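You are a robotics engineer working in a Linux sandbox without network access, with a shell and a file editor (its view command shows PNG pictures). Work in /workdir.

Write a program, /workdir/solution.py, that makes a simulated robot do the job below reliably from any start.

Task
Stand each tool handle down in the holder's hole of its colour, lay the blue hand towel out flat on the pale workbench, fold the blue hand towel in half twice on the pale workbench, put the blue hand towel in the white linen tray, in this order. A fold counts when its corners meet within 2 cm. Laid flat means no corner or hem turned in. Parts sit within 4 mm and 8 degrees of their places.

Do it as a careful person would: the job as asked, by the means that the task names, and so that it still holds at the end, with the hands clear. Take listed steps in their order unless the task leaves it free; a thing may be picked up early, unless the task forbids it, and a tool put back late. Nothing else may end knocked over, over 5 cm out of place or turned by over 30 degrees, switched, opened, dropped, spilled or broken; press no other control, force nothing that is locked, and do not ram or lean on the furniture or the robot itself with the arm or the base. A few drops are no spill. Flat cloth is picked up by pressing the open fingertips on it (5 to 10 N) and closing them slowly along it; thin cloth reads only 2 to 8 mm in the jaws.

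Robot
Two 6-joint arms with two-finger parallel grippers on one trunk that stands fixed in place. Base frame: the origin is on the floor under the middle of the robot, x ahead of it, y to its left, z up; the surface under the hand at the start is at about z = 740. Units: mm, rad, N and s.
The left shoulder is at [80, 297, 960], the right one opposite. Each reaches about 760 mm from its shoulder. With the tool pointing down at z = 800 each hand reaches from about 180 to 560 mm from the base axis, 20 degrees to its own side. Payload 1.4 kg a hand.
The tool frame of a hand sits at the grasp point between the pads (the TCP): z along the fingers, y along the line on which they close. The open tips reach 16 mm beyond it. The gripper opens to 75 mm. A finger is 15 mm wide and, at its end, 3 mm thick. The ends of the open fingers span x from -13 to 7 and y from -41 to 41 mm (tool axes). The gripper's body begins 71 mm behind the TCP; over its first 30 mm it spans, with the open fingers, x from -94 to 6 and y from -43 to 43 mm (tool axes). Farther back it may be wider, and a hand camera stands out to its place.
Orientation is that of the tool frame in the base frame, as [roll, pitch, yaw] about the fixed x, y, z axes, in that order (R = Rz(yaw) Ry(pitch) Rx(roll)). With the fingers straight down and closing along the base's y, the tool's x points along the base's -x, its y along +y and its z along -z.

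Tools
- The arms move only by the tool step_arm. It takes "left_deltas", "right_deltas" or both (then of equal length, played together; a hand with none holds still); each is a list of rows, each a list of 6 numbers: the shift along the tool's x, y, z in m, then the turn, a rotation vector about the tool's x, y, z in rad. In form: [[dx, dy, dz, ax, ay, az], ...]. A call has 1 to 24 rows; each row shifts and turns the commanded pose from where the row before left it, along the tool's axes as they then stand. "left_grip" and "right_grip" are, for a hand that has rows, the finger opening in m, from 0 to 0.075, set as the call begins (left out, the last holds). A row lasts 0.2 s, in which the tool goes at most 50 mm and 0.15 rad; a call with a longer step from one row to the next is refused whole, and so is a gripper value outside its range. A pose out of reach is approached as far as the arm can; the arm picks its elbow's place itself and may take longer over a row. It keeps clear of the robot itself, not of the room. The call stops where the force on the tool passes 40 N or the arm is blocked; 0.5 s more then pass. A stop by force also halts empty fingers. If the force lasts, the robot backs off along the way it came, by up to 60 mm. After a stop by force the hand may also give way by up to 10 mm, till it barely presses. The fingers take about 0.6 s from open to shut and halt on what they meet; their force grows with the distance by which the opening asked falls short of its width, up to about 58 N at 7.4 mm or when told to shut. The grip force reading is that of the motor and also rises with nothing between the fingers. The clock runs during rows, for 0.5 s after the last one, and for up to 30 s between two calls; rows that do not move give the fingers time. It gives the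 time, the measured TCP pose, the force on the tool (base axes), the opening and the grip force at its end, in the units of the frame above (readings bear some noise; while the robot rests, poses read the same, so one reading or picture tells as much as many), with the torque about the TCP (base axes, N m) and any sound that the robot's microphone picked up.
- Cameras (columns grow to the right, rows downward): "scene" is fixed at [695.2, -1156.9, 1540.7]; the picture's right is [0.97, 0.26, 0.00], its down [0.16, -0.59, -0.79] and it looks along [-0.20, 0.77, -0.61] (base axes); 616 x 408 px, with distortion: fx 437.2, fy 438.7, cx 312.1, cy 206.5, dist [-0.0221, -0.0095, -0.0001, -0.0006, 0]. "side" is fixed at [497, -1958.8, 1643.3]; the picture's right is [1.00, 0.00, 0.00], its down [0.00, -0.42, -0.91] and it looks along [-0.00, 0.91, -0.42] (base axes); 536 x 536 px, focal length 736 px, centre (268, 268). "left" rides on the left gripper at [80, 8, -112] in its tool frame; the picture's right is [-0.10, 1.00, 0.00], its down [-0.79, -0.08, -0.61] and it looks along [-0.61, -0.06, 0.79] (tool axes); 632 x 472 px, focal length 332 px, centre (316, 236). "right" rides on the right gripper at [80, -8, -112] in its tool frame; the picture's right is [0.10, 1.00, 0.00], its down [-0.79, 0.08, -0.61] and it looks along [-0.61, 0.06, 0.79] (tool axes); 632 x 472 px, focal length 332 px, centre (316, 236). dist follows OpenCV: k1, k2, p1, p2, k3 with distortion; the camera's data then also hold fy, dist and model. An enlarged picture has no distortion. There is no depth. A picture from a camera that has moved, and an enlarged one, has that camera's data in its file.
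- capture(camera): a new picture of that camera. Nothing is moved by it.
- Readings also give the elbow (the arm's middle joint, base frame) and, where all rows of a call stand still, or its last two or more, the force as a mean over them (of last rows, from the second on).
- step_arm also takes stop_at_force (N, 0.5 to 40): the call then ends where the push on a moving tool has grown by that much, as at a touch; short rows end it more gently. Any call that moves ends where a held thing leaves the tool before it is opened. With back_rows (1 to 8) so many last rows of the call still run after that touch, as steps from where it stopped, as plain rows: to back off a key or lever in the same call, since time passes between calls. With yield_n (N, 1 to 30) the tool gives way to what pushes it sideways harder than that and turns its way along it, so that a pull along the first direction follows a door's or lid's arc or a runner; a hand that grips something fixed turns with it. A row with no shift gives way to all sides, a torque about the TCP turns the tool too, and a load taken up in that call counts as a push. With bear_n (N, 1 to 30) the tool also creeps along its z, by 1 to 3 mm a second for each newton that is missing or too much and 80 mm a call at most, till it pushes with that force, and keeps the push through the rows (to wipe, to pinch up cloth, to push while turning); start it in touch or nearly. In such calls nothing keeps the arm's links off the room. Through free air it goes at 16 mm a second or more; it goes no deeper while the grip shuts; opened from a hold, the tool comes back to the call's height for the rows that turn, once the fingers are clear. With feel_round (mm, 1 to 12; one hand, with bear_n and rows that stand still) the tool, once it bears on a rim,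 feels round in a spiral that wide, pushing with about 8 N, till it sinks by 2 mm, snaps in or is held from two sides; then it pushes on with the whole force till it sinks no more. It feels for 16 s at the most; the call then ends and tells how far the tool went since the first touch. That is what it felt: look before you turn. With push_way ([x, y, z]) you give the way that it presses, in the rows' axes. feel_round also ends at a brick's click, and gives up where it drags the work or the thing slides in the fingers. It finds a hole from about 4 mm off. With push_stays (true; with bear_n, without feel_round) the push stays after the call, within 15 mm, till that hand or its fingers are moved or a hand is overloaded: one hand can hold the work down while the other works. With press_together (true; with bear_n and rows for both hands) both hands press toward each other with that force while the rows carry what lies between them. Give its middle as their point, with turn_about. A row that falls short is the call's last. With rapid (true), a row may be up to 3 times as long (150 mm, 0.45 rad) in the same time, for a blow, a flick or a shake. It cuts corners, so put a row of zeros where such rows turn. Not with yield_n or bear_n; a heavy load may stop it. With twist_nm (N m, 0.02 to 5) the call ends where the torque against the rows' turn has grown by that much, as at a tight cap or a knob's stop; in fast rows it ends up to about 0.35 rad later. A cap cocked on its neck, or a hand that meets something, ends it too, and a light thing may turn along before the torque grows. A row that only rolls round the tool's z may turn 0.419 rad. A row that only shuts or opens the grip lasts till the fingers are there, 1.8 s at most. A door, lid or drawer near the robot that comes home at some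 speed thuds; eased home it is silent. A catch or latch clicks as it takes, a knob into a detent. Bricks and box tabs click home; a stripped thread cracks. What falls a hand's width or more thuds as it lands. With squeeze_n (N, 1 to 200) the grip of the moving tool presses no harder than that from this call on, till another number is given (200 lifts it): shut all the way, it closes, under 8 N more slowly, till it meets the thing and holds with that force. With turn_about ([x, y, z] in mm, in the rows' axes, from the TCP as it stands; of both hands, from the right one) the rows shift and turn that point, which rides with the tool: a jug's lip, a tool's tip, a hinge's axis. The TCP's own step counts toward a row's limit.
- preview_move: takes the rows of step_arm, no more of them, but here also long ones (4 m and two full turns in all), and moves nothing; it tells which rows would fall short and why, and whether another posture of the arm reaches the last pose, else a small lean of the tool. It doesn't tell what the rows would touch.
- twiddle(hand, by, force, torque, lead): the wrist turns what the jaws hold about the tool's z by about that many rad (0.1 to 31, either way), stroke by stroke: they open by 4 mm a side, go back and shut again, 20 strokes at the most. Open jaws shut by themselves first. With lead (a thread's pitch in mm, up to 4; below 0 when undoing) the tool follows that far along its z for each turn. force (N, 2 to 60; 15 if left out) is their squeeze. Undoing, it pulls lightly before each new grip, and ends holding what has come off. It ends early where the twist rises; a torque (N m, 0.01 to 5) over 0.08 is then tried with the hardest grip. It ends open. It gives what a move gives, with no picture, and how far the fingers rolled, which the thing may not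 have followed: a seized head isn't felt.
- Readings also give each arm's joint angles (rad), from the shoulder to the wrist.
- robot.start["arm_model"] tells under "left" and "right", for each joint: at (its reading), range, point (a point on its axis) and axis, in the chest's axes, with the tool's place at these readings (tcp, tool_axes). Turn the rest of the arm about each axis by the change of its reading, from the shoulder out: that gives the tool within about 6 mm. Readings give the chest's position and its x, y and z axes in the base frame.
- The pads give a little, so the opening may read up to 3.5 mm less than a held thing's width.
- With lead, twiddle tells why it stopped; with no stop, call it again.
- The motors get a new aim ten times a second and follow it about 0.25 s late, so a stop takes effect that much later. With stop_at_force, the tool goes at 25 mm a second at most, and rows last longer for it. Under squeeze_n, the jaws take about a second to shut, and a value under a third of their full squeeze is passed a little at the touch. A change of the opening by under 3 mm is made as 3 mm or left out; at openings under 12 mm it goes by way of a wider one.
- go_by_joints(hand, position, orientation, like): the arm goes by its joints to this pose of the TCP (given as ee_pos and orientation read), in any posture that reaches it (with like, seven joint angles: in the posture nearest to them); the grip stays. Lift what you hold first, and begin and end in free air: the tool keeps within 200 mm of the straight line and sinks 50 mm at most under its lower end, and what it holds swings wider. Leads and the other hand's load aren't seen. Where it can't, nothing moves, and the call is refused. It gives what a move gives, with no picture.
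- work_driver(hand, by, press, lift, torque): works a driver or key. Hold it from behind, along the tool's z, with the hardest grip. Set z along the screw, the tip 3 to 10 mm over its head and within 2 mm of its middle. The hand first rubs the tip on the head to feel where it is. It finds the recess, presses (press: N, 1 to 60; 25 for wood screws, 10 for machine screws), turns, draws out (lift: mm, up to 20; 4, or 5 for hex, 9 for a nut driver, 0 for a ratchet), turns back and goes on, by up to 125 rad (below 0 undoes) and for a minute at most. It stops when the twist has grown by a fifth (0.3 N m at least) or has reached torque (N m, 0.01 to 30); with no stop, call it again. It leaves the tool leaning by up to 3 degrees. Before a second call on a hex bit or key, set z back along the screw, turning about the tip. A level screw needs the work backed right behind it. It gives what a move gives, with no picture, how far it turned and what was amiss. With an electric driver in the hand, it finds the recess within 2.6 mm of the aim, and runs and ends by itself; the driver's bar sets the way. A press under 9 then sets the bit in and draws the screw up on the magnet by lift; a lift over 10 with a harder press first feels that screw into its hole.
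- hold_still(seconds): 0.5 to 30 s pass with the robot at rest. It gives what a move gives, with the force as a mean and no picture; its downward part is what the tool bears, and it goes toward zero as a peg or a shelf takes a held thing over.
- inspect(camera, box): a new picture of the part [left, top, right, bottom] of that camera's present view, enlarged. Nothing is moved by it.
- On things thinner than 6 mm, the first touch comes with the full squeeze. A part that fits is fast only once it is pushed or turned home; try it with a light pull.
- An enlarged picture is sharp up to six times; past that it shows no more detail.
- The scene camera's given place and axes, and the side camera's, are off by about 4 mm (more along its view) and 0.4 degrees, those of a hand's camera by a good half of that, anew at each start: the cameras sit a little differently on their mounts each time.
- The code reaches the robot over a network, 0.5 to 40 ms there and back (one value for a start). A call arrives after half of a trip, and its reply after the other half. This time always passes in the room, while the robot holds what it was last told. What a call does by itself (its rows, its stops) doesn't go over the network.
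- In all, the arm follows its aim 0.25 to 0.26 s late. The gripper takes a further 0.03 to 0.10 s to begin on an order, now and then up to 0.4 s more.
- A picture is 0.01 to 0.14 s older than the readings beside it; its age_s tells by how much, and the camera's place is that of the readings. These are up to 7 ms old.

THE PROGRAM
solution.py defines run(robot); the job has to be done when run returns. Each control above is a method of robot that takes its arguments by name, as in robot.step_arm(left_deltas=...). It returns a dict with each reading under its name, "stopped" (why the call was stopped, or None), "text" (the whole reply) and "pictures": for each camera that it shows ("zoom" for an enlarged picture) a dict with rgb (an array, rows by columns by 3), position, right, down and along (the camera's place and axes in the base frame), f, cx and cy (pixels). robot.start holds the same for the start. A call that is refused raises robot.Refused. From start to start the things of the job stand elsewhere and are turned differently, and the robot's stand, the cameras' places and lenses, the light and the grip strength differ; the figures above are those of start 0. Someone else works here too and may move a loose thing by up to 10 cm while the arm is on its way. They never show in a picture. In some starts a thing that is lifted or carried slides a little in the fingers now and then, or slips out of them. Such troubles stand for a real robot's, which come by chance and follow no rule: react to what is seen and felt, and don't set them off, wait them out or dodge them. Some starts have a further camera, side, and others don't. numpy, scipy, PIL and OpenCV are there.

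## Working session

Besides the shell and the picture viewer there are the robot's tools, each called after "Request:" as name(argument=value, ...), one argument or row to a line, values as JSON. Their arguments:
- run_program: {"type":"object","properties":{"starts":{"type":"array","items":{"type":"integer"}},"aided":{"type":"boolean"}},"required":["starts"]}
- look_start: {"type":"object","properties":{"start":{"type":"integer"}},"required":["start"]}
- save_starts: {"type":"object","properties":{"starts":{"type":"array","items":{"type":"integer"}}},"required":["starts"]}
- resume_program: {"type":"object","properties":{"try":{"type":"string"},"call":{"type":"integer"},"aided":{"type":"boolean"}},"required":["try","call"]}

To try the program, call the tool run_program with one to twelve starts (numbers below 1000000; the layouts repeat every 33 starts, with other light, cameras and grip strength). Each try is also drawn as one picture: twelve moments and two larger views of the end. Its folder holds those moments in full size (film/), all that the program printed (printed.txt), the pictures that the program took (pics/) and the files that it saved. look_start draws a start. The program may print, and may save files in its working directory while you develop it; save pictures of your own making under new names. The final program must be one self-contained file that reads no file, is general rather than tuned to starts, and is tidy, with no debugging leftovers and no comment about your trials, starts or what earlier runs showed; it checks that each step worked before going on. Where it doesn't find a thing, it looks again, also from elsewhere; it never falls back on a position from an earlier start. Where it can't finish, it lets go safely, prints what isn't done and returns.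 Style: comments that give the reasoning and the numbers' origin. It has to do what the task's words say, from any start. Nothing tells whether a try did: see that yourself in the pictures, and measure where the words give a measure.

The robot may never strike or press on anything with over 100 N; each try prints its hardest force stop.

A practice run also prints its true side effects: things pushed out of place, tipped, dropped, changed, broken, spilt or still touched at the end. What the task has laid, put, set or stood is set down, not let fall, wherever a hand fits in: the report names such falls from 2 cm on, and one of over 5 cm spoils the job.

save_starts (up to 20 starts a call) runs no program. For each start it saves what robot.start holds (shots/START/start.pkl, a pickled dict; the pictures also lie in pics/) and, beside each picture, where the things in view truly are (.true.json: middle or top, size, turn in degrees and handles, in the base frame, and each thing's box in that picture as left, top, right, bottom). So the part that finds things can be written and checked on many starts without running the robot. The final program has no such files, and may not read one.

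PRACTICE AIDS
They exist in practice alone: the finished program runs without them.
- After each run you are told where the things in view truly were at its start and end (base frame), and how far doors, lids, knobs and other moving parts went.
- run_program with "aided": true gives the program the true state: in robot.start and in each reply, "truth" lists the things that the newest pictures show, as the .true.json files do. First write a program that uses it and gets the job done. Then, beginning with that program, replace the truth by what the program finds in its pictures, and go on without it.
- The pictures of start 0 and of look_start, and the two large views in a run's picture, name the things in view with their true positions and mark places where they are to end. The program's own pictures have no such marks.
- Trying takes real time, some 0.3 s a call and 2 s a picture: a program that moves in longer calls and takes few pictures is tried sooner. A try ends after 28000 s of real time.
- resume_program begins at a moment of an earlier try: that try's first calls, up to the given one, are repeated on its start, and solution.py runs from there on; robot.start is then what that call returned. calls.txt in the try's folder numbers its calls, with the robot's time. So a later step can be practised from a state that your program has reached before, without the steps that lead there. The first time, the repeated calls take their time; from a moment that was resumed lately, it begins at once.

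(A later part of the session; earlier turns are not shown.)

```bash
cd /workdir; cat src/65_towel.py; cat src/90_run.py
```

```text
# ---------------------------------------------------------------- handling cloth

# Where the left hand goes to look at the towel: x, offset from the middle of the free strip, z, yaw, lean.
# The right hand goes to the mirrored places.
TOWEL_LOOKOUTS = [(320, 190, 965, -80, -10), (290, 140, 990, -8, 0), (480, 140, 1000, -15, 27)]
SIDE = {"left": 1.0, "right": -1.0}
INSET = 16.0        # from a corner to the middle of the fingers, whose ends are 15 mm wide
# A way to gather a pleat: the push on the fingertips, the least and most that a good hold reads, and the stages of
# closing: the opening, how far the first finger is past the aim, and the pitch.  Empty fingers read up to 0.4 mm,
# a pleat of one layer about 2, of two layers 3 to 4 and of four layers 7 to 9.
Gather = collections.namedtuple("Gather", "push least most stages")
# A scoop takes up a hem with a pleat only 15 mm high, which falls open again; a higher one topples and tucks the
# hem in.  One finger starts on the bench beside the hem, the other on the cloth, and they meet half way.
SCOOP = Gather(8, 1.1, 16, [(37, -4, 2.5), (0, 14.5, 3.5)])
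# The folded towel is 4 mm thick.  The pitch just makes up for that, so the first finger pushes all four hems while
# the second holds them down.  A wider reading is a pleat with a flat top, inside which the lowest layer is loose.
STACK = Gather(15, 6.3, 10.3, [(42, -5, 5.5), (30, 6, 7.5), (16, 18, 11), (0, 33, 11)])
# In a pinch both fingers are on the cloth.  A second layer buckles with the first only under a firm push,
# and needs a higher pleat to reach between the pads.
PINCH = Gather(8, 1.1, 16, [(37, -18.5, 0), (0, 0, 0)])
DOUBLE_PINCH = Gather(22, 2.7, 16, [(43, -21.5, 0), (0, 0, 0)])


def lifted(poses, height):
    return {hand: raised(pose, height) for hand, pose in poses.items()}


def pitched(inward, degrees):
    """The turn that swings the fingers from straight down toward the heading `inward`."""
    return turn(np.radians(degrees) * vec(toward(inward - 90), 0))


class Grip:
    """How a hand takes the cloth: its fingers close along the heading `way`, which at a hem points into the cloth.
    Its yaw is counted from that heading."""

    def __init__(self, place, way, gather, yaw, lean):
        self.place, self.way, self.gather, self.yaw, self.lean = place, way, gather, yaw, lean
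        self.span, self.stages = gather.stages[0][0], np.array(gather.stages[::-1]).T

    def pose(self, opening=None):
        opening = self.span if opening is None else opening
        past, pitch = (np.interp(opening, self.stages[0], column) for column in self.stages[1:])
        rotation = pitched(self.way, pitch) @ facing(self.way + self.yaw, self.lean)
        across = rotation[:, 1] * np.sign(rotation[:2, 1] @ toward(self.way))
        tip = vec(self.place + past * toward(self.way), (BENCH if pitch else CLOTH) + 7 * abs(np.sin(np.radians(self.lean))))
        return tip - TIP * rotation[:, 2] + across * opening / 2, rotation


class Cloth:
    """What the hands can do with cloth on the free strip of bench between the tool board and the tray."""

    def __init__(self, rig, views, things):
        self.rig, self.arms = rig, rig.arms
        self.things = things                        # what the hands have to keep clear of, the holder first
        self.limit = things[0].middle[1] - 105      # the board reaches this far from the holder's middle
        self.edge = bench_edge(views, self.limit - 20)
        self.tray = find_tray(views)
        self.y = self.limit - 60 - TOWEL[1] / 2     # the middle of the strip
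        self.towel, self.views, self.near = None, [], {}        # from the last survey, and from over the grips

    # ---- moving

    def go(self, *poses, **options):
        """Move the hands through poses, each a dict by hand; being stopped on the way fails the step."""
        trouble = self.rig.move({hand: [pose[hand] for pose in poses] for hand in poses[0]}, **options)
        if trouble:
            raise Failed(trouble)

    def abreast(self, x, z, lean, width, yaw=0.0):
        """Both hands side by side over the strip, turned in by `yaw`."""
        return {hand: arm.eased((vec(x, self.y + SIDE[hand] * width / 2, z), facing(-SIDE[hand] * yaw, lean)))
                for hand, arm in self.arms.items()}

    def clear(self, poses, opening=50):
        """Whether the hands reach these poses and touch neither each other nor anything on the bench."""
        boxes = self.things + [BEAM] + ([self.tray] if self.tray else [])
        return (all(clear_of(boxes, pose, opening, 8) and self.arms[hand].reaches(pose) for hand, pose in poses.items())
                and (len(poses) == 1 or apart(poses, opening) > 27))

    def roomy(self, poses):
        """Poses above these, high enough to clear the standing tools.  The right hand makes room for both to turn."""
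        most = {"left": np.inf, "right": poses["left"][0][1] - 310}
        return {hand: self.arms[hand].eased((np.clip(point, (285, -np.inf, 935), (540, most[hand], 1050)), rotation))
                for hand, (point, rotation) in poses.items()}

    def here(self):
        return {hand: self.rig.pose(hand) for hand in HANDS}

    def way_to(self, poses):
        """The way to poses near the bench; a hand that has none stands aside."""
        poses = {**self.abreast(330, 950, 10, 560), **poses}
        return self.roomy(self.here()), self.roomy(poses), poses

    def allowed(self, poses):
        """Whether the robot would take the hands there, with 8 mm to spare toward its own body."""
        return self.rig.allows(*self.way_to({hand: (point - (8, 0, 0), rotation) for hand, (point, rotation) in poses.items()}))

    def hover(self, poses, opening=75):
        """Go to poses over the towel, and see that nobody has moved it meanwhile: no wood shows where it lay."""
        self.go(*self.way_to(poses), grips=dict.fromkeys(HANDS, opening))
        self.near = {hand: self.rig.look(hand) for hand in poses}
        for view in self.near.values():
            if (view.plan_mask(TABLE, CLOTH, shrunk(woody(view.rgb), 2)) & shrunk(self.towel.mask, 14)).sum() > 500:
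                raise Failed("the towel has been moved")

    # ---- looking

    def survey(self):
        self.views = []
        self.go(self.roomy(self.here()), grips=dict.fromkeys(HANDS, 75))
        for x, aside, z, yaw, lean in TOWEL_LOOKOUTS:
            self.go(self.abreast(x, z, lean, 2 * aside, -yaw))
            self.views += [self.rig.look(hand) for hand in HANDS]
        self.tray = find_tray(self.views) or self.tray
        self.towel = Towel(self.views)

    # ---- taking hold

    def press(self, poses, force):
        """Set the fingertips down at these poses and bear on them."""
        self.go(lifted(poses, 12), speed=90)
        self.rig.settle(lifted(poses, 12), 2.0)
        self.go(lifted(poses, 2), speed=50)
        self.rig.still(poses, 8 if force > 10 else 5, bear_n=force)

    def let_up(self, poses, height):
        """Lift after pressing, which has left the command some 20 mm too deep.  The robot may take the cloth's
        settling in the fingers for a slip and stop once."""
        for hand in poses:
            self.arms[hand].command = self.arms[hand].q.copy()
        if self.rig.move(lifted(poses, height + 20), speed=90):
            self.go(lifted(poses, height), speed=90)

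    def slide(self, hand, start, end):
        """Draw the cloth over the bench under one hand's fingertips: it slides more easily on wood than on them."""
        for lean, swerve in itertools.product((-12, -24, 0, 12, 24), (30, 60, 0, -30)):
            rotation = facing(heading(start - self.arms[hand].points[0][:2]) + swerve * SIDE[hand], lean)
            first, last = ({hand: (vec(place, CLOTH + 3) - TIP * rotation[:, 2], rotation)} for place in (start, end))
            if all(self.clear(poses, 16) for poses in (first, last, lifted(first, 50), lifted(last, 50))) and self.allowed(first):
                break
        else:
            raise Failed("the fingers can't get at the towel to draw it")
        self.hover(lifted(first, 50), 16)
        self.press(first, 4)
        rows = int(norm(end - start) / 16) + 1
        self.rig.follow({hand: [between(first[hand], last[hand], (k + 1) / rows) for k in range(rows)]}, pressing=True, bear_n=4)
        self.let_up({hand: self.rig.pose(hand)}, 30)

    def plan_grips(self, spots, swerves=(0, 8, -8, 16, -16), leans=(8, 4, 0, 13, 18, 24, -4, -8, -16, -24)):
        """The most natural grips that the robot can make, or None.  `spots` gives each hand's place, way and gather.
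        The hands face each other, leaning apart to make room."""
        options = {hand: [] for hand in spots}
        for hand, swerve, lean in itertools.product(spots, swerves, leans):
            grip = Grip(*spots[hand], swerve - 90 * SIDE[hand], lean)
            if self.clear({hand: grip.pose()}) and self.clear({hand: raised(grip.pose(), 40)}, 75):
                # Pressed while it leans, a hand skates inward, so the one that presses harder leans less.
                options[hand].append((abs(swerve - swerves[0]) / 6 + grip.gather.push * ((lean - 6.5) / 40) ** 2, grip))
        previews = 0
        for choice in sorted(itertools.product(*options.values()), key=lambda choice: sum(cost for cost, _ in choice)):
            grips = {hand: grip for hand, (_, grip) in zip(spots, choice)}
            poses = {hand: grip.pose() for hand, grip in grips.items()}
            if previews < 10 and (len(poses) == 1 or apart(poses, 50) > 36 + 2 * previews):
                previews += 1
                if self.allowed(poses):
                    return grips
        return None

    def above(self, grips, height):
        return {hand: self.arms[hand].tilted(raised(grip.pose(), height)) for hand, grip in grips.items()}

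    def work_fingers(self, grips, openings):
        """Press the fingertips on the cloth and take them through these openings.  Hand and fingers move by turns:
        if both move at once, the robot takes the cloth's buckling for a slip, and lets up."""
        stages = [{hand: grip.pose(opening) for hand, grip in grips.items()} for opening in openings]
        push = next(iter(grips.values())).gather.push
        self.press(stages[0], push)
        for (before, after), opening in zip(itertools.pairwise(stages), openings[1:]):
            rows = {}
            for hand, (point, rotation) in before.items():
                # The fingers drag the hand about as they close; most of that is taken back at each stage.
                shift = after[hand][0] - point + 0.6 * vec((point - self.rig.pose(hand)[0])[:2], 0)
                rows[f"{hand}_deltas"] = [list(vec(rotation.T @ shift / 1000, rotvec(rotation.T @ after[hand][1])))]
            if self.rig.call("step_arm", bear_n=push, **rows)["stopped"]:
                self.rig.still(grips, 8, bear_n=push)
            self.rig.still(grips, 2, grips=dict.fromkeys(grips, opening), bear_n=push)
        self.let_up(stages[-1], 10)

    def take(self, grips, insist=True):
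        """Gather the pleats, all in the same way, with the hands over their places, and lift them a little.
        The fingers close by 6 mm at a time: in longer jerks a lower layer is left behind.  Unless it is to
        `insist` on a good hold, a second try makes do with any."""
        span = next(iter(grips.values())).span
        closing = [*range(span, 11, -6), 0]
        for attempt in range(3):
            self.go(self.above(grips, 40), grips=dict.fromkeys(grips, span))
            self.work_fingers(grips, closing)
            grips = {hand: grip for hand, grip in grips.items() if not grip.gather.least < self.arms[hand].opening < grip.gather.most}
            partly = set(grips) <= set(self.holding())
            if not grips or (partly and attempt and not insist):
                return
            if partly:      # only some of the layers: smooth them out again
                self.work_fingers(grips, closing[::-1])
            for grip in grips.values():     # a little farther in, the fingers meet other threads
                grip.place = grip.place + 4 * toward(grip.way + grip.yaw)
        raise Failed("the fingers keep missing the cloth, or a layer of it")

    def holding(self):
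        return [hand for hand in HANDS if SCOOP.least < self.arms[hand].opening < SCOOP.most]

    def carry(self, *poses, **options):
        """Move with the cloth in the fingers.  A stop with the cloth still held is no reason to give up: with an
        arm stretched out, its friction alone can read as a push."""
        for _ in range(3):
            trouble = self.rig.move({hand: [pose[hand] for pose in poses] for hand in poses[0]}, **options)
            if set(poses[0]) - set(self.holding()):
                raise Failed("the towel has slipped out of the fingers")
            if not trouble:
                return
            poses = poses[np.argmin([norm(pose["right"][0] - self.rig.pose("right")[0]) for pose in poses]):]
        raise Failed(trouble)

    def fling(self, poses):
        """Move briskly with the cloth in both hands, a pose to a row."""
        trouble = self.rig.follow({hand: [pose[hand] for pose in poses] for hand in HANDS}, rapid=True)
        if trouble or len(self.holding()) < 2:
            raise Failed(trouble or "the towel has slipped out of the fingers")

    def release(self, hands, opening=50):
        """Open the fingers, draw them back off the cloth, and rise."""
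        self.rig.still(hands, 4, grips=dict.fromkeys(hands, opening))
        back = {hand: (point - 30 * rotation[:, 2], rotation) for hand in hands for point, rotation in [self.rig.pose(hand)]}
        self.go(back, {hand: self.arms[hand].tilted(raised(pose, 35)) for hand, pose in back.items()}, speed=80)

    def holds(self, hand, place, z, way, pitch, lean):
        """The pose of a hand that holds cloth which trails toward `way`, as near as its wrist and reach allow."""
        arm = self.arms[hand]
        radial = heading(place - arm.points[0][:2])
        yaw = radial + np.clip(wrap(way - 90 * SIDE[hand] - radial), -104, 104)       # the wrist rolls by 118 degrees
        return arm.tilted((vec(place, z), pitched(way, pitch) @ facing(yaw, lean)))

    def pair(self, middle, z, way, pitch, width, leans=(8, 8)):
        """Both hands, facing each other along an edge of the cloth that runs across the heading `way`."""
        return {hand: self.holds(hand, middle + SIDE[hand] * width / 2 * toward(way + 90), z, way, pitch, lean)
                for hand, lean in zip(HANDS, leans)}


# ---------------------------------------------------------------- the job

def run(robot):
    rig = Rig(robot)
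    undone = [f"stand the {colour} tool in its hole" for colour in COLOURS] + STEPS
    try:
        views = calibrate(rig)
        tools = Toolwork(rig, views)
        undone = [f"stand the {colour} tool in its hole" for colour in tools.run()] + STEPS
        if tools.holes:
            undone = undone[:-len(STEPS)] + Towelwork(rig, views, tools.holder()).run()
    except Failed as failure:
        print(f"stopped: {failure}")
    print("not done: " + "; ".join(undone) if undone else "all done")
```

```bash
cd /workdir; cat src/00_head.py src/10_arm.py src/30_rig.py
```

```text
"""Stand five clay tools in their holder, then spread, fold twice and put away a hand towel.

Units are mm, rad and N in the robot's base frame.  A pose is a pair (point, rotation matrix).
"""
import collections
import contextlib
import itertools

import cv2
import numpy as np
from scipy import ndimage, optimize

HANDS = ("left", "right")
BENCH = 740.0       # height of the bench top; the calibration pins the frame to it
TIP = 16.0          # the fingertips reach this far beyond the TCP
UP = np.array([0.0, 0.0, 1.0])


class Failed(Exception):
    """A step could not be done."""


class OutOfReach(Failed):
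    """No posture of the arm gives the pose."""


# ---------------------------------------------------------------- geometry

def vec(*parts):
    return np.hstack(parts).astype(float)


def norm(v):
    return float(np.linalg.norm(v))


def unit(v):
    return np.asarray(v, float) / max(norm(v), 1e-9)


def turn(rotvec):
    return cv2.Rodrigues(np.asarray(rotvec, float))[0]


def rotvec(rotation):
    axis = 0.5 * vec(rotation[2, 1] - rotation[1, 2], rotation[0, 2] - rotation[2, 0], rotation[1, 0] - rotation[0, 1])
    sine, cosine = norm(axis), 0.5 * (np.trace(rotation) - 1)
    if sine < 1e-4 and cosine < 0:
        return cv2.Rodrigues(np.ascontiguousarray(rotation))[0].ravel()
    return unit(axis) * np.arctan2(sine, cosine)


def squared(matrix):
    """The rotation nearest to a matrix whose entries were rounded."""
    left, _, right = np.linalg.svd(matrix)
    return left @ right


def heading(v):
    """Direction of a vector in plan, in degrees from the base's x axis."""
    return float(np.degrees(np.arctan2(v[1], v[0])))


def toward(degrees):
    return vec(np.cos(np.radians(degrees)), np.sin(np.radians(degrees)))


def wrap(degrees):
    return (degrees + 180.0) % 360.0 - 180.0


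def cross(a, b):
    return a[..., 0] * b[..., 1] - a[..., 1] * b[..., 0]


def fit_line(points):
    """A point on the line, its direction from first to last, and the points' scatter about it."""
    middle = points.mean(axis=0)
    spread, axes = np.linalg.svd(points - middle, full_matrices=False)[1:]
    return middle, axes[0] * np.sign(axes[0] @ (points[-1] - points[0])), spread[1] / np.sqrt(len(points))


def facing(yaw, lean=0.0):
    """Fingers down, the hand's camera looking toward `yaw`, the fingers leaning that way by `lean` (degrees)."""
    return turn([0, 0, np.radians(yaw)]) @ turn([0, -np.radians(lean), 0]) @ np.diag([-1.0, 1.0, -1.0])


def between(a, b, share):
    return a[0] + share * (b[0] - a[0]), a[1] @ turn(share * rotvec(a[1].T @ b[1]))


def raised(pose, height):
    return pose[0] + height * UP, pose[1]


# ---------------------------------------------------------------- the arms

class Arm:
    """Kinematics of one arm: as its motors read (nominal), and as it truly stands."""

    JOINTS = [0, 1, 3, 4, 5, 6]     # the third of the seven listed joints is a dummy
    # Measured on this arm: how far each motor trails its command (friction), how far the link trails
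    # the motor (gear play), and how far it bends per N m of its own weight.
    FRICTION = np.array([5.0, 12.0, 12.0, 7.0, 6.0, 6.0]) * 1e-3
    PLAY = np.radians([0.15, 0.06, 0.02, 0.08, 0.06, 0.10])
    FLEX = np.radians([0.0, 0.04, 0.10, 0.50, 0.85, 0.50])
    MASSES = np.array([1.2, 1.0, 0.45, 0.4, 0.7])       # kg, upper arm to gripper
    MIDDLING = vec(0.4, 0.4, 1.6, 1.0, 1.57, 0.2)       # a posture from which to seek others
    # Spread of the errors that differ at each start: joint zeros, the base's shift and tilt,
    # the camera's shift and turn on its mount.
    SPREAD = vec(np.radians([0.3, 0.4, 0.4, 3.0, 3.0, 3.0]), [12.0] * 3, np.radians([0.4, 0.6]),
                 [2.5] * 3, np.radians([0.25] * 3))

    def __init__(self, hand, start):
        model = start["arm_model"][hand]
        self.hand = hand
        self.side = 1.0 if hand == "left" else -1.0
        self.zero = np.array(model["at"])[self.JOINTS]
        self.limits = np.array(model["range"])[self.JOINTS]
        self.axes = np.array([unit(model["axis"][j]) for j in self.JOINTS])
        self.points = np.array(model["point"])[self.JOINTS] + start["chest position"]
        self.home = vec(model["tcp"]) + start["chest position"], squared(np.array(model["tool_axes"]).T)
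        self.errors = np.zeros(len(self.SPREAD))
        self.read(start)
        self.command = self.q.copy()        # the joint angles that the motors are told, as far as known
        self.picture = picture = start["pictures"][hand]
        point, rotation = self.chain(self.q)[:2]
        self.mount = rotation.T @ (picture["position"] - point), squared(rotation.T @ camera_axes(picture))

    def chain(self, q):
        """TCP point and rotation, and each joint's point and axis, for these angles."""
        rotation, shift = np.eye(3), np.zeros(3)
        points, axes = np.empty((6, 3)), np.empty((6, 3))
        for j in range(6):
            points[j], axes[j] = rotation @ self.points[j] + shift, rotation @ self.axes[j]
            rotation = rotation @ turn(self.axes[j] * (q[j] - self.zero[j]))
            shift = points[j] - rotation @ self.points[j]
        return rotation @ self.home[0] + shift, rotation @ self.home[1], points, axes

    def bend(self, q):
        tcp, _, points, axes = self.chain(q)
        centres = np.array([(points[1] + points[2]) / 2, (points[2] + points[3]) / 2, (points[3] + points[4]) / 2,
                            points[5], 0.6 * points[5] + 0.4 * tcp])
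        torque = np.zeros(6)
        for j in range(1, 6):
            lever = self.MASSES[j - 1:] @ (centres[j - 1:] - points[j])
            torque[j] = 9.81e-3 * (lever[0] * axes[j, 1] - lever[1] * axes[j, 0])
        return self.FLEX * torque

    def links(self):
        """Link angles as they stand now, but for the unknown joint zeros."""
        return self.q + self.bend(self.q) - self.PLAY * np.clip((self.command - self.q) / self.FRICTION, -1, 1)

    def true_pose(self, links, errors=None):
        errors = self.errors if errors is None else errors
        point, rotation = self.chain(links + errors[:6])[:2]
        tilt = turn(vec(errors[9:11], 0))
        return tilt @ (point - self.points[0]) + self.points[0] + errors[6:9], tilt @ rotation

    def true_mount(self, errors=None):
        errors = self.errors if errors is None else errors
        return self.mount[0] + errors[11:14], turn(errors[14:17]) @ self.mount[1]

    def camera_pose(self, pose, errors=None):
        offset, axes = self.true_mount(errors)
        return pose[0] + pose[1] @ offset, pose[1] @ axes

    @property
    def pose(self):
        return self.true_pose(self.links())

    def invert(self, pose, q):
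        """Newton's method on the nominal chain, from the posture q."""
        q = q.copy()
        for _ in range(25):
            point, rotation, points, axes = self.chain(q)
            miss = vec(pose[0] - point, 200 * rotvec(pose[1] @ rotation.T))
            if norm(miss) < 0.02:
                return q
            jacobian = np.vstack([np.cross(axes, point - points).T, 200 * axes.T])
            step = np.linalg.solve(jacobian.T @ jacobian + 4 * np.eye(6), jacobian.T @ miss)
            q += step * min(1.0, 0.5 / np.abs(step).max())
        raise OutOfReach(f"the {self.hand} hand can't reach {np.round(pose[0])}")

    def solve(self, pose, seed=None, margin=0.03):
        """Motor angles that truly put the TCP at the pose."""
        tilt = turn(vec(self.errors[9:11], 0))
        nominal = tilt.T @ (pose[0] - self.points[0] - self.errors[6:9]) + self.points[0], tilt.T @ pose[1]
        q = self.invert(nominal, self.q if seed is None else seed) - self.errors[:6]
        q[5] = np.radians(wrap(np.degrees(q[5])))
        q -= self.bend(q)
        # The elbow is straight at 0.24 rad; near there the hand can no longer be steered.
        if q[2] < 0.45 or np.any(q < self.limits[:, 0] + margin) or np.any(q > self.limits[:, 1] - margin):
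            raise OutOfReach(f"the {self.hand} hand can't reach {np.round(pose[0])}")
        return q

    def reaches(self, *poses):
        q = self.MIDDLING
        try:
            for pose in poses:
                q = self.solve(pose, q, margin=0.07)
        except OutOfReach:
            return False
        return True

    def eased(self, pose):
        """The pose, turned toward the arm's easiest attitude by as little as it takes to reach it."""
        easy = pose[0], facing(heading(pose[0] - self.points[0]), 35)
        return next(filter(self.reaches, (between(pose, easy, share) for share in np.linspace(0, 1, 11))), pose)

    def tilted(self, pose):
        """The pose, its fingers swung away from the shoulder by as little as it takes to reach it."""
        axis = vec(toward(heading(pose[0] - self.points[0]) - 90), 0)
        swung = ((pose[0], turn(np.radians(degrees) * axis) @ pose[1]) for degrees in range(0, 71, 5))
        return next(filter(self.reaches, swung), pose)

    def read(self, reply):
        """Take up a reply's readings.  The pose is given more finely than the angles, so they come from it."""
        roll, pitch, yaw = reply[f"{self.hand}_orientation"]
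        pose = vec(reply[f"{self.hand}_ee_pos"]), turn([0, 0, yaw]) @ turn([0, pitch, 0]) @ turn([roll, 0, 0])
        self.q = np.array(reply[f"{self.hand}_joint angles"])[self.JOINTS]
        try:
            self.q = self.invert(pose, self.q)
        except OutOfReach:
            pass
        self.opening = reply[f"{self.hand}_opening"]
        self.force = vec(reply.get(f"{self.hand}_mean force", reply[f"{self.hand}_force"]))

    def commands(self, poses):
        """Motor commands along the poses, each joint led by its friction and play the way that it moves."""
        known = {-1: self.q}
        for k, pose in enumerate(poses):
            try:
                known[k] = self.solve(pose, known[max(known)])
            except OutOfReach:      # a stretch that is out of reach is bridged in the joints
                if k == len(poses) - 1 or self.reaches(pose):
                    known[k] = self.solve(pose, self.MIDDLING)
        angles = np.array([np.interp(range(len(poses)), list(known), joint) for joint in zip(*known.values())]).T
        q, lead, out = self.q, self.command - self.q, []
        for ahead in angles:
            moves = np.abs(ahead - q) > self.PLAY + 0.0008
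            lead = np.where(moves, (self.FRICTION + self.PLAY) * np.sign(ahead - q), lead)
            q = np.where(moves, ahead, q)
            out.append(q + lead)
        return out

    def row(self, a, b):
        """The row of step_arm that takes the command from the angles a to b."""
        (p, r), (p2, r2) = self.chain(a)[:2], self.chain(b)[:2]
        return vec(r.T @ (p2 - p) / 1000, rotvec(r.T @ r2))


# ---------------------------------------------------------------- moving and looking

class Rig:
    """The robot, driven in true coordinates."""

    ROW = 0.2       # seconds

    def __init__(self, robot):
        self.robot = robot
        self.arms = {hand: Arm(hand, robot.start) for hand in HANDS}
        self.gripper = {hand: None for hand in HANDS}       # the pixels that the open gripper covers
        self.gains = {hand: 1.0 for hand in HANDS}          # these take out each camera's colour cast
        self.clock = self.calm_at = 0.0

    def call(self, name, **arguments):
        try:
            reply = getattr(self.robot, name)(**arguments)
        except self.robot.Refused as refusal:
            raise Failed(f"{name} was refused: {refusal}") from refusal
        if "clock" in reply:
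            self.clock = reply["clock"]
            for arm in self.arms.values():
                arm.read(reply)
        return reply

    def pose(self, hand):
        return self.arms[hand].pose

    def follow(self, paths, grips=None, pressing=False, **options):
        """Play equally long lists of poses, a row each.  Returns why the robot stopped short, or None."""
        arms = [self.arms[hand] for hand in paths]
        ahead = list(np.stack([arm.commands(paths[arm.hand]) for arm in arms], axis=1))
        elbows = np.array([[arm.q for arm in arms]] + ahead)[..., 2]
        scale = 3 if options.get("rapid") else 1
        options.update({f"{hand}_grip": width / 1000 for hand, width in (grips or {}).items()})
        while ahead:
            rows = []
            while ahead and len(rows) < 24:
                row = np.array([arm.row(arm.command, angles) for arm, angles in zip(arms, ahead[0])])
                if np.any(np.linalg.norm(row.reshape(-1, 2, 3), axis=2) > scale * vec(0.049, 0.147)):
                    ahead.insert(0, (ahead[0] + [arm.command for arm in arms]) / 2)
                    continue
                rows.append(row)
                for arm, angles in zip(arms, ahead.pop(0)):
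                    arm.command = angles
            try:
                reply = self.call("step_arm", **{f"{hand}_deltas": [row[k].tolist() for row in rows] for k, hand in enumerate(paths)}, **options)
            except Failed as refusal:
                reply = {"stopped": str(refusal), "text": ""}
            astray = max(norm(arm.chain(arm.command)[0] - arm.chain(arm.q)[0]) for arm in arms)
            trouble = reply["stopped"] or ("out of reach" if "out of reach" in reply["text"] and astray > 25 else None)
            if trouble or not pressing:
                for hand in paths:
                    self.resync(hand)
            if trouble:
                return trouble
        # After a move with the elbow nearly straight, the hand takes two seconds to come to where it is read.
        if np.any((elbows.min(axis=0) < 1.0) & (np.ptp(elbows, axis=0) > 0.1)):
            self.calm_at = self.clock + 2.5
        return None

    def calm(self):
        if self.calm_at > self.clock + 0.5:
            self.call("hold_still", seconds=self.calm_at - self.clock)

    def resync(self, hand):
        """In free air a motor rests within its friction of the command, so any more is error in the record."""
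        arm = self.arms[hand]
        arm.command = arm.q + np.clip(arm.command - arm.q, -1.25 * arm.FRICTION, 1.25 * arm.FRICTION)

    def move(self, targets, speed=190.0, spin=0.55, **options):
        """Go straight through each hand's poses, all hands in step; speed in mm/s, spin in rad/s."""
        targets = {hand: [self.pose(hand)] + (way if isinstance(way, list) else [way]) for hand, way in targets.items()}
        paths = {hand: [] for hand in targets}
        for k in range(1, max(map(len, targets.values()))):
            legs = {hand: (way[min(k - 1, len(way) - 1)], way[min(k, len(way) - 1)]) for hand, way in targets.items()}
            seconds = max(max(norm(b[0] - a[0]) / speed, norm(rotvec(a[1].T @ b[1])) / spin) for a, b in legs.values())
            count = max(1, int(np.ceil(seconds / self.ROW)))
            for hand, (a, b) in legs.items():
                paths[hand] += [between(a, b, (i + 1) / count) for i in range(count)]
        return self.follow(paths, **options)

    def allows(self, *poses):
        """Whether the robot would take the hands through these poses (dicts by hand) without meeting itself."""
        rows, parts = {}, 24 // len(poses)
        for hand in poses[0]:
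            arm = self.arms[hand]
            legs = itertools.pairwise([arm.pose] + [pose[hand] for pose in poses])
            try:
                angles = [arm.command] + arm.commands([between(a, b, k / parts) for a, b in legs for k in range(1, parts + 1)])
            except OutOfReach:
                return False
            rows[f"{hand}_deltas"] = [arm.row(a, b).tolist() for a, b in itertools.pairwise(angles)]
        return "fall short" not in self.call("preview_move", **rows)["text"]

    def settle(self, targets, within=1.5):
        """Take out what friction left over; returns the largest distance that remains."""
        self.calm()
        for attempt in range(5):
            misses = {hand: norm(self.pose(hand)[0] - pose[0]) for hand, pose in targets.items()}
            astray = {hand: [targets[hand]] for hand, miss in misses.items() if miss > within}
            if not astray or attempt == 4:
                return max(misses.values())
            self.follow(astray)

    def still(self, hands, rows, grips=None, **options):
        """Rows that leave the command where it is."""
        options.update({f"{hand}_deltas": [[0.0] * 6] * rows for hand in hands})
        options.update({f"{hand}_grip": width / 1000 for hand, width in (grips or {}).items()})
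        return self.call("step_arm", **options)

    def look(self, hand):
        arm = self.arms[hand]
        self.calm()
        picture = self.call("capture", camera=hand)["pictures"][hand]
        return View(picture, arm.camera_pose(arm.pose), self.gripper[hand], self.gains[hand])

    def look_closely(self, hand, point, reach):
        """An enlarged picture of what lies within `reach` of a point in the hand camera's present view."""
        arm = self.arms[hand]
        self.calm()
        view = View(arm.picture, arm.camera_pose(arm.pose))
        size = vec(view.rgb.shape[1::-1])
        half = reach * view.f / norm(point - view.position) * size / size[1]
        middle = np.clip(view.project(point), half, size - half)
        picture = self.call("inspect", camera=hand, box=[int(v) for v in vec(middle - half, middle + half)])["pictures"]["zoom"]
        return View(picture, arm.camera_pose(arm.pose), gains=self.gains[hand])
```

```bash
cd /workdir; cat exp/hooks.py exp/snap.py exp/dev.py exp/off.py; cat lg.sh
```

```text
S=SIDE
def truth(rig,msg,h='left',look=True):
    if look: rig.look(h)
    t=rig.robot.truth.get('blue hand towel')
    if not t: return
    c=np.array(t['own_corners']); d=lambda i,j: round(norm(c[i]-c[j]))
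    log('  ',rig.robot.n,msg,c.astype(int).tolist(),'open',t['lies_open'],'top',t['top_z'],'pairs',d(0,3),d(1,2),'spread',max(d(i,j) for i in range(4) for j in range(4)))
_survey=Cloth.survey; NS=[0]
def survey(w):
    _survey(w); T=w.towel; NS[0]+=1; save_chart(w,'%02d'%NS[0]); truth(w.rig,'   ',look=False); checkpoint(w.rig,'%02d'%NS[0],keep(w)); return T
Cloth.survey=survey
_take=Cloth.take
def take(w,grips,**a):
    log('  take',[(g.place.round(),round(g.way),g.yaw,g.lean) for g in grips.values()])
    try: _take(w,grips,**a)
    finally:
        log('  held',[w.arms[h].opening for h in grips]); [close_up(w.rig,h,'held') for h in grips]; truth(w.rig,'taken',look=False); sheet(6)
Cloth.take=take
_lit=Towelwork.look_in_tray
def lit(w):
    vs=_lit(w); NS[0]+=1; dump('views_t%02d'%NS[0],[v.__dict__ for v in vs]); log('  tray',w.tray.middle,round(w.tray.yaw)); truth(w.rig,'tray',look=False)
    SN.append(cv2.resize(vs[0].rgb,(400,299),interpolation=cv2.INTER_AREA)); sheet(6); return vs
Towelwork.look_in_tray=lit
def begin(robot):
    rig=Rig(Spy(robot)); views=calibrate(rig); checkpoint(rig,'cal'); dump('views_cal',[w.__dict__ for w in views])
    tw=Toolwork(rig,views); tw.find_holes(views); return rig,Towelwork(rig,views,tw.holder())
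def again(robot,path):
    rig,w=revive(robot,path); w.views=load_views(path.replace('cp_','views_')); w.towel=Towel(w.views); return rig,w
_call=Rig.call
def call(rig,name,**kw):
    r=_call(rig,name,**kw)
    if name=='preview_move' and 'fall short' in r['text']: log('   preview',rig.robot.n,r['text'][:260].replace('\n',' / '))
    return r
Rig.call=call
_print=print
def print(*a): log('PRINT',*a)
def stand_tools(w):
    m=w.things[0]
    if len(w.things)==1: w.things+=[Box(m.middle+k*36*m.axes[0],0,24,24,HOLDER_TOP+120) for k in range(-2,3)]
OPEN=[]
_call3=Rig.call
def call3(rig,name,**kw):
    r=_call3(rig,name,**kw)
    if name=='step_arm' and any(k.endswith('_grip') for k in kw): OPEN.append([(rig.arms[h].opening,round(rig.arms[h].force[2])) for h in HANDS if h+'_deltas' in kw])
    return r
Rig.call=call3
_wf=Cloth.work_fingers
def wf(w,grips,openings):
    OPEN.clear(); _wf(w,grips,openings)
    if openings[0]: log('    fingers',*['/'.join('%.1f@%d'%x for x in o) for o in OPEN])
Cloth.work_fingers=wf
def mism(rig,way,msg,pairs=((3,0),(2,1))):
    rig.look('right'); c=np.array(rig.robot.truth['blue hand towel']['own_corners']); A=np.array([vec(toward(way),0),vec(toward(way+90),0),UP])
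    log('   ',rig.robot.n,msg,*[(A@(c[i]-c[j])).round().astype(int) for i,j in pairs],'pitch',[round(float(np.degrees(np.arcsin(rig.pose(h)[1][:2,2]@toward(way))))) for h in HANDS],'elbow',[round(float(rig.arms[h].q[2]),2) for h in HANDS],'F',[round(norm(rig.arms[h].force)) for h in HANDS])
_lf=Towelwork.lay_fold
def lf(w,f,*a):
    _lf(w,f,*a); mism(w.rig,f.way,'laid',((3,0),(2,1)) if f is FIRST_FOLD else ((3,0),(1,0),(2,0)))
Towelwork.lay_fold=lf
def layers(w,way,msg):
    w.rig.call('capture',camera='right'); c=np.array(w.rig.robot.truth['blue hand towel']['own_corners'])[[3,0,1,2]]; sp=round(max(norm(a-b) for a in c for b in c)); c=c-w.rig.pose('right')[0]
    log('   ',w.rig.robot.n,msg,'along',(c[:,:2]@toward(way)).round(),'across',(c[:,:2]@toward(way-90)).round(),'z',c[:,2].round(),'spread',sp)
_ls=Towelwork.lay_stack
def ls(w,rise,aside,middle,yaw,floor):
    n=[0]; layers(w,90,'held')
    def carry(*a,**k):
        Cloth.carry(w,*a,**k); n[0]+=1; layers(w,yaw,['hang','laid'][n[0]-1])
        if n[0]==1: SN.append(cv2.resize(scene(w.rig,w.rig.pose('right')[0]-(0,0,110),260)['rgb'][...,:3],(400,299)))
    w.carry=carry
    try: _ls(w,rise,aside,middle,yaw,floor)
    finally: del w.carry
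Towelwork.lay_stack=ls
_fl=Cloth.fling
def fl(w,poses):
    if len(poses)<6:
        w.rig.call('capture',camera='right'); h=np.array(w.rig.robot.truth['blue hand towel']['own_corners'])[[3,0,1,2]]
        log('   hang x',(h[:,0]-w.rig.pose('right')[0][0]).round().astype(int),'z',(h[:,2]-BENCH).astype(int))
    _fl(w,poses)
Cloth.fling=fl
_call4=Rig.call
def call4(rig,name,**kw):
    if rig.clock>CLOCK[0]: raise RuntimeError('out of time')
    return _call4(rig,name,**kw)
Rig.call=call4
CLOCK=[9999]
_aim=Towelwork.aim
def aim(w,h,g,*a):
    p=g.place.copy(); _aim(w,h,g,*a); log('  aim',h,'along %.1f inward %.1f'%((g.place-p)@toward(g.way),(g.place-p)@toward(g.way-90*SIDE[h])))
Towelwork.aim=aim
def hem(w,h,p,inward):
    T=Towel([w.rig.look(h)],Grid(p-80,p+80,0.5)); s=np.arange(-70,70,.5)
    pts=p+s[:,None]*toward(inward); return pts[np.argmax(T.covers(pts))]
def snap(rig,h,name):
    im=rig.look(h).rgb[110:260,190:440].copy(); cv2.putText(im,name,(2,12),0,.42,(255,0,0)); SN.append(im)
SN=[]
def sheet(cols):
    ims=SN+[np.zeros_like(SN[0])]*(-len(SN)%cols); cv2.imwrite('sheet.png',np.vstack([np.hstack(ims[i:i+cols]) for i in range(0,len(ims),cols)])[...,::-1])
def close_up(rig,h,name,reach=42,up=0):
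    p=rig.pose(h); im=cv2.resize(rig.look_closely(h,p[0]+(8-up)*p[1][:,2],reach).rgb,(400,299),interpolation=cv2.INTER_AREA); cv2.putText(im,name,(2,12),0,.45,(255,0,0)); SN.append(im)

import pickle, time, os, copy
np.set_printoptions(precision=1,suppress=True,linewidth=200)
def dump(name,obj): pickle.dump(obj,open(name+'.pkl','wb'))
class Spy:
    """counts calls and keeps the newest truth"""
    def __init__(s,robot,n=0): s._r=robot; s.n=n; s.start=robot.start; s.Refused=robot.Refused; s.truth={}; s.last=robot.start; s._t(robot.start)
    def _t(s,r):
        for t in r.get('truth') or []: s.truth[t['name']]=t
    def __getattr__(s,name):
        def f(**kw):
            s.n+=1; r=getattr(s._r,name)(**kw); s._t(r)
            if 'clock' in r: s.last=r
            if r.get('stopped') or 'out of reach' in r['text']: log('   !',s.n,[l[-170:] for l in extra(r)])
            return r
        return f
def extra(r): return [l for l in r['text'].split('\n') if not l.startswith(('left_','right_','chest','clock')) and 'joints allow' not in l]
def checkpoint(rig,name,more=None):
    dump('cp_'+name,(rig.robot.n,{h:dict(a.__dict__) for h,a in rig.arms.items()},rig.gripper,(more,rig.gains,'v2'))); log('CHECKPOINT',name,'call',rig.robot.n,'clock',rig.robot.last['clock'])
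def restore(robot,path):
    n,arms,gr,more=pickle.load(open('/workdir/runs/'+path+'.pkl','rb'))
    rig=Rig.__new__(Rig); rig.robot=Spy(robot,n); rig.gripper=gr; rig.arms={}
    for h,d in arms.items(): a=Arm.__new__(Arm); a.__dict__.update(d); rig.arms[h]=a
    if isinstance(more,tuple) and more[-1]=='v2': more,rig.gains,_=more
    else: rig.gains={h:48/np.mean(pickle.load(open('/workdir/shots/%s/start.pkl'%path.split('start')[1].split('/')[0],'rb'))['pictures'][h]['rgb'][-70:-5,200:450,:3],axis=(0,1)) for h in HANDS}
    for h,a in rig.arms.items():
        if not hasattr(a,'picture'): a.picture=pickle.load(open('/workdir/shots/%s/start.pkl'%path.split('start')[1].split('/')[0],'rb'))['pictures'][h]
    rig.more=more; rig.clock=rig.calm_at=0
    return rig
def scene(rig,centre=(380,-30,800),half=330,cam='scene'):
    p=SC.get(cam)
    if p is None: p=SC[cam]=rig.call('capture',camera=cam)['pictures'][cam]
    v=View(p,(p['position'],camera_axes(p))); c=v.project(centre); r=half*v.f/norm(vec(centre)-v.position); h,w=v.rgb.shape[:2]
    box=[max(0,c[0]-r),max(0,c[1]-r*h/w),min(w,c[0]+r),min(h,c[1]+r*h/w)]
    return rig.call('inspect',camera=cam,box=[int(b) for b in box])['pictures']['zoom']
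SC={}
def tow(rig,msg=''):
    t=rig.robot.truth.get('blue hand towel',{}); print('  [',rig.robot.n,msg,'] towel',t.get('own_corners'),'open',t.get('lies_open'),'top',t.get('top_z'),{k:v for k,v in t.items() if k not in('name','centre','corners','top_z','own_corners','lies_open','box')})
    return np.array(t.get('own_corners',[]))
def state(rig,h,msg=''):
    a=rig.arms[h]; r=rig.robot.last; print('  [',rig.robot.n,msg,']',h,a.pose[0],'F',a.force,'open',a.opening,r[h+'_grip_force'],'lag',(a.command-a.q)*1000,extra(r))
def dist(c): print('   edges',[round(norm(c[k]-c[(k+1)%4])) for k in range(4)],'diag',round(norm(c[0]-c[2])),round(norm(c[1]-c[3])))
def pinch0(rig,spots,width=36,z=762,steps=(24,12,0),n=7):
    hs=list(spots)
    up={h:(vec(p,820),R) for h,(p,R) in spots.items()}
    rig.move(up,grips={h:width for h in hs}); rig.settle(up,2.5)
    rig.move({h:(vec(p,z),R) for h,(p,R) in spots.items()},speed=80)
    rig.still(hs,8,bear_n=n)
    for h in hs: state(rig,h,'bear')
    for w in steps:
        rig.still(hs,4,grips={h:w for h in hs},bear_n=n)
    for h in hs: state(rig,h,'closed')
def restore2(robot,path,n):
    rig=restore(robot,path); rig.robot.n=n
    for a in rig.arms.values(): a.read(robot.start); a.command=a.q.copy()
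    return rig
def survey0(rig,name,y=-70):
    views=[]
    for l,r in (((270,1000,5),(350,1020,20)),((430,1060,30),(330,940,-12))):
        rig.move({'left':(vec(l[0],y+135,l[1]),facing(-8,l[2])),'right':(vec(r[0],y-135,r[1]),facing(8,r[2]))},grips={'left':75,'right':75})
        views+=[rig.look(h) for h in HANDS]
    ch=Chart(views); im=ch.rgb.copy(); m=patches(ch.blue)[0]
    cv2.drawContours(im,[outline(m).astype(int)],-1,(255,255,0),1)
    c=tow(rig,name)
    if len(c):
        dist(c)
        for k,p in enumerate(c): u=tuple(map(int,TABLE.pixel(p))); cv2.circle(im,u,4,(255,0,0),1); cv2.putText(im,str(k+1),u,0,.5,(255,255,255))
    print('   area',m.sum()); cv2.imwrite(f'chart_{name}.png',im[:700,400:1000,::-1]); dump('views_'+name,[v.__dict__ for v in views])
    return ch,c
def two(x,z,lean,w=250,y=-70,yaw=20): return {'left':(vec(x,y+w/2,z),facing(-yaw,lean)),'right':(vec(x,y-w/2,z),facing(yaw,lean))}
def ways(*ps): return {h:[p[h] for p in ps] for h in HANDS}
def seq(pts,ns):
    out={h:[] for h in HANDS}
    for a,b,n in zip(pts,pts[1:],ns):
        for h in HANDS: out[h]+=[between(a[h],b[h],(i+1)/n) for i in range(n)]
    return out
def stretch(rig,x,z,lean,w,y=-70,yaw=20):
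    for k in range(10):
        rig.move(two(x,z,lean,w,y,yaw),speed=60)
        got=rig.pose('left')[0][1]-rig.pose('right')[0][1]
        print('   w',w,'got',round(got),[rig.arms[h].force for h in HANDS])
        if got<w-12: return got
        w+=12
    return got
def near_corner(rig,h,p,yaw,name=None):
    pose=(vec(p+35*toward(yaw),850),facing(yaw)); rig.move({h:pose},grips={h:75}); v=rig.look(h)
    g=Grid(p-110,p+110,0.5); ch=Chart([v],g); m=patches(ch.blue)[0]
    cs=corners_of(rim(m,g)); c=min(cs,key=lambda c:norm(c.point-p))
    print('   corner',c.point,'angle',round(c.angle),'inward',round(heading(c.inward)),'flaw',round(c.flaw,2))
    return c
def pinch1(rig,spots,width=28,steps=(19,12,0),n=7,lift=45,look=False):
    hs=list(spots)
    at=lambda z:{h:(vec(p,z),R) for h,(p,R) in spots.items()}
    rig.move(at(800),grips={h:width for h in hs})
    rig.move(at(770),speed=80); rig.settle(at(770),3); rig.move(at(761),speed=50)
    rig.still(hs,6,bear_n=n)
    print('   at',[rig.pose(h)[0]-vec(spots[h][0],0) for h in hs])
    if look: [rig.look(h) for h in hs]
    for w in steps: rig.still(hs,3,grips={h:w for h in hs},bear_n=n)
    rig.move({h:raised(rig.pose(h),lift) for h in hs},speed=90)
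    for h in hs: state(rig,h,'lifted')
    if look: [rig.look(h) for h in hs]
    assert all(rig.arms[h].opening>1 for h in hs)
def start_no():
    import re
    m=re.search(r'start(\d+)',os.getcwd()); return int(m.group(1)) if m else -1

class Chart:
    def __init__(self, views, grid=TABLE, z=CLOTH):
        self.grid = grid
        self.rgb = np.zeros(grid.shape + (3,), np.uint8)
        best = np.full(grid.shape, np.inf, np.float32)
        places = grid.places().astype(np.float32)
        for view in views:
            plan, seen = view.plan(grid, z)
            seen &= view.plan_mask(grid, z, ~grown(shrunk(blackish(view.rgb) & ~bluish(view.rgb), 2), 4))
            height = view.position[2] - z
            slope = np.linalg.norm(places - view.position[:2].astype(np.float32), axis=2) / height
            blur = height * (1 + slope ** 2)
            better = seen & (slope < 1.9) & (blur < best)
            self.rgb[better], best[better] = plan[better], blur[better]
        self.blue,self.seen=silhouette(views,bluish,grid,z)

def log(*a):
    with open('log.txt','a') as f: f.write(' '.join(map(str,a))+'\n')
def run(robot):
    import traceback
    try: main(robot)
    except Exception as e: print('EXC',repr(e)[:200],[(f.name,f.lineno) for f in traceback.extract_tb(e.__traceback__)][1:])
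def keep(w): return {k:(v.__dict__ if isinstance(v,Box) else [b.__dict__ for b in v] if k=='things' else v) for k,v in w.__dict__.items() if k not in('rig','arms','views','towel','near')}
def as_box(d): b=Box.__new__(Box); b.__dict__.update(d); return b
def revive(robot,path):
    rig=restore(robot,path); w=Towelwork.__new__(Towelwork); d=dict(rig.more); d['things']=[as_box(b) for b in d['things']]
    if d.get('tray'): d['tray']=as_box(d['tray'])
    w.__dict__.update(d); w.rig=rig; w.arms=rig.arms; return rig,w
def load_views(path,gains=1):
    out=[]
    for d in pickle.load(open(path if path.startswith(('/','runs')) else '/workdir/runs/'+path+'.pkl','rb')):
        v=View.__new__(View); v.__dict__.update(d); out.append(v)
    return out
def save_chart(w,name,extra=()):
    ch=Chart(w.views); im=ch.rgb.copy(); T=Towel(w.views)
    cv2.drawContours(im,[outline(T.mask).astype(int)],-1,(255,255,0),1)
    t=w.rig.robot.truth.get('blue hand towel',{}); c=np.array(t.get('own_corners',[]))
    for k,p in enumerate(c): u=tuple(map(int,TABLE.pixel(p))); cv2.circle(im,u,4,(255,0,0),1); cv2.putText(im,str(k+1),u,0,.5,(255,255,255))
    y=int(w.y+760); cv2.imwrite(f'chart_{name}.png',im[20:660,y-230:y+230,::-1]); dump('views_'+name,[v.__dict__ for v in w.views])
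    b,s=T.rectangle()
    log('  ',name,w.rig.robot.n,'open',t.get('lies_open'),'top',t.get('top_z'),'rect',b.middle,round(b.yaw),2*b.half,'stray',round(s),'area',T.area, 'edges',[round(norm(c[k]-c[(k+1)%4])) for k in range(len(c))])
def corners(rig,msg,cam=None):
    if cam: scene(rig,(550,-50,950),420,cam)
    else: rig.look('left')
    t=rig.robot.truth['blue hand towel']; log('  ',rig.robot.n,msg,[rig.pose(h)[0].round().tolist() for h in HANDS],[[int(v) for v in c] for c in t['own_corners']],t['lies_open'],'top',t['top_z'])
def prev(rig,h,pose):
    a=rig.arms[h]
    try: q=a.solve(pose)
    except OutOfReach: return 'no ik'
    r=rig.robot._r.preview_move(**{h+'_deltas':[a.row(a.command,q).tolist()]}); rig.robot.n+=1; return r['text'][:200]
def stack(rig,msg='',h='right'):
    rig.look(h); c=np.array(rig.robot.truth['blue hand towel']['own_corners']); log('  ',rig.robot.n,msg,c.astype(int).tolist(),'spread',round(max(norm(a-b) for a in c for b in c)),'top',rig.robot.truth['blue hand towel']['top_z']); return c

def slide(rig,P,Q,rows,force,**kw):
    d={f'{h}_deltas':[list(vec(P[h][1].T@(Q[h][0]-P[h][0])/1000/rows,rotvec(P[h][1].T@Q[h][1])/rows))]*rows for h in P}
    return rig.call('step_arm',**d,bear_n=force,**kw)
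def px_shift(a,b):
    s=cv2.SIFT_create(400,contrastThreshold=0.01); (ka,da),(kb,db)=[s.detectAndCompute(v.rgb,(~grown(v.hidden,6)).astype(np.uint8)) for v in (a,b)]
    m=[x for x,y in cv2.BFMatcher().knnMatch(da,db,k=2) if x.distance<.7*y.distance]
    return round(float(np.median([norm(np.subtract(ka[x.queryIdx].pt,kb[x.trainIdx].pt)) for x in m])),1) if m else -1
import sys; sys.path.insert(0,'/workdir')
from solution import *
class Fake:
    Refused=Exception; start={}
def fake(path): return revive(Fake(),path)
#!/bin/bash
# lg.sh RUN : short logs
for d in /workdir/runs/$1*; do echo "== $(basename $d)"; grep -v "^CHECKPOINT\|^   [0-9][0-9] [0-9]* open" $d/log.txt | sed -E 's/array//g; s/np.float64//g; s/ +/ /g; s/; the commanded pose is now the measured one//; s/, 74[0-9]\]/]/g; s/hand would fall short: row [0-9, ]*//' | cut -c1-${2:-150}; done
```

```bash
cd /workdir; cat src/40_calib.py | sed -n 100,145p; ls runs | tail -12; ls runs/127_start497 | head -60
```

```text
        slopes, hits = [], []
        for index, rays in ((first, rays_first), (second, rays_second)):
            rays = np.einsum("nij,nj->ni", axes[index], rays)
            slopes.append(rays[:, :2] / rays[:, 2:])
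            hits.append(positions[index, :2] + slopes[-1] * (BENCH - positions[index, 2:]))
        # Two sights of one thing meet the bench at the same place, or, if it stands higher, apart along
        # `way` only.  The gaps are scaled to a 300 mm high camera, lest a shrunk world fit best.
        gap = (hits[0] - hits[1]) * 600 / (positions[first, 2:] + positions[second, 2:] - 2 * BENCH)
        way = (slopes[0] - slopes[1]) / (np.linalg.norm(slopes[0] - slopes[1], axis=1, keepdims=True) + 1e-6)
        seen = np.r_[gap[:, 0] * way[:, 1] - gap[:, 1] * way[:, 0], (gap * way).sum(axis=1)[on_wood]]
        tips = [View(lens[hand], arms[hand].true_mount(errors[hand])).project(FINGERTIPS) - outlines[hand][1]
                for hand in HANDS]
        return seen, np.r_[np.ravel(tips) / 0.7, x]

    x = np.zeros(2 * len(Arm.SPREAD))
    for scale in (30, 15, 8, 4, 2, 1.5, 1, 1, 1, 1):
        seen, priors = misfits(x)
        # Matches of one picture share that picture's error, so about thirty of them count as one.
        weights = np.r_[1 / np.sqrt(30 * (scale ** 2 + seen ** 2)), np.ones(len(priors))]
        now = np.r_[seen, priors]
        jacobian = np.array([np.concatenate(misfits(x + 1e-3 * e)) - now for e in np.eye(len(x))]).T * 1e3
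        x -= np.linalg.lstsq(jacobian * weights[:, None], now * weights, rcond=None)[0]
    misfit = float(np.median(np.abs(misfits(x)[0])))
    for hand, errors in zip(HANDS, x.reshape(2, -1)):
        arms[hand].errors = errors * Arm.SPREAD
    return {hand: outlines[hand][0] for hand in HANDS}, misfit


def calibrate(rig):
    """Find this start's errors of joints and cameras from pictures of the bench.  Returns those views."""
    shots = [(hand, rig.arms[hand].links(), rig.robot.start["pictures"][hand]) for hand in HANDS]
    for k in range(len(SURVEY)):
        x, y, z, yaw, lean = SURVEY[k]
        left = vec(x, y, z), facing(yaw, lean)
        x, y, z, yaw, lean = SURVEY[(k + len(SURVEY) // 2) % len(SURVEY)]
        rig.move({"left": left, "right": (vec(x, -y, z), facing(-yaw, lean))}, grips={hand: 75 for hand in HANDS})
        rig.calm()
        shots += [(hand, rig.arms[hand].links(), rig.call("capture", camera=hand)["pictures"][hand]) for hand in HANDS]
    rig.gripper, misfit = fit_errors(rig.arms, shots)
    for hand in HANDS:      # the gripper's body is a neutral grey; it is made to read 48
        body = [picture["rgb"][-70:-5, 200:450, :3] for seen_by, _, picture in shots if seen_by == hand]
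        rig.gains[hand] = 48 / np.mean(body, axis=(0, 1, 2))
    arms = rig.arms
    return [View(picture, arms[hand].camera_pose(arms[hand].true_pose(links)), rig.gripper[hand], rig.gains[hand])
            for hand, links, picture in shots]

125_start479
126_start444
127_start496
127_start497
127_start499
127_start502
127_start515
128_start504
128_start505
128_start508
128_start531
128_start534
calls.txt
chart_01.png
chart_02.png
chart_03.png
chart_04.png
chart_05.png
chart_06.png
chart_07.png
cp_01.pkl
cp_02.pkl
cp_03.pkl
cp_04.pkl
cp_05.pkl
cp_06.pkl
cp_07.pkl
cp_cal.pkl
film
film.png
log.txt
pics
printed.txt
sheet.png
solution.py
views_01.pkl
views_02.pkl
views_03.pkl
views_04.pkl
views_05.pkl
views_06.pkl
views_07.pkl
views_cal.pkl
views_t08.pkl
views_t09.pkl
```

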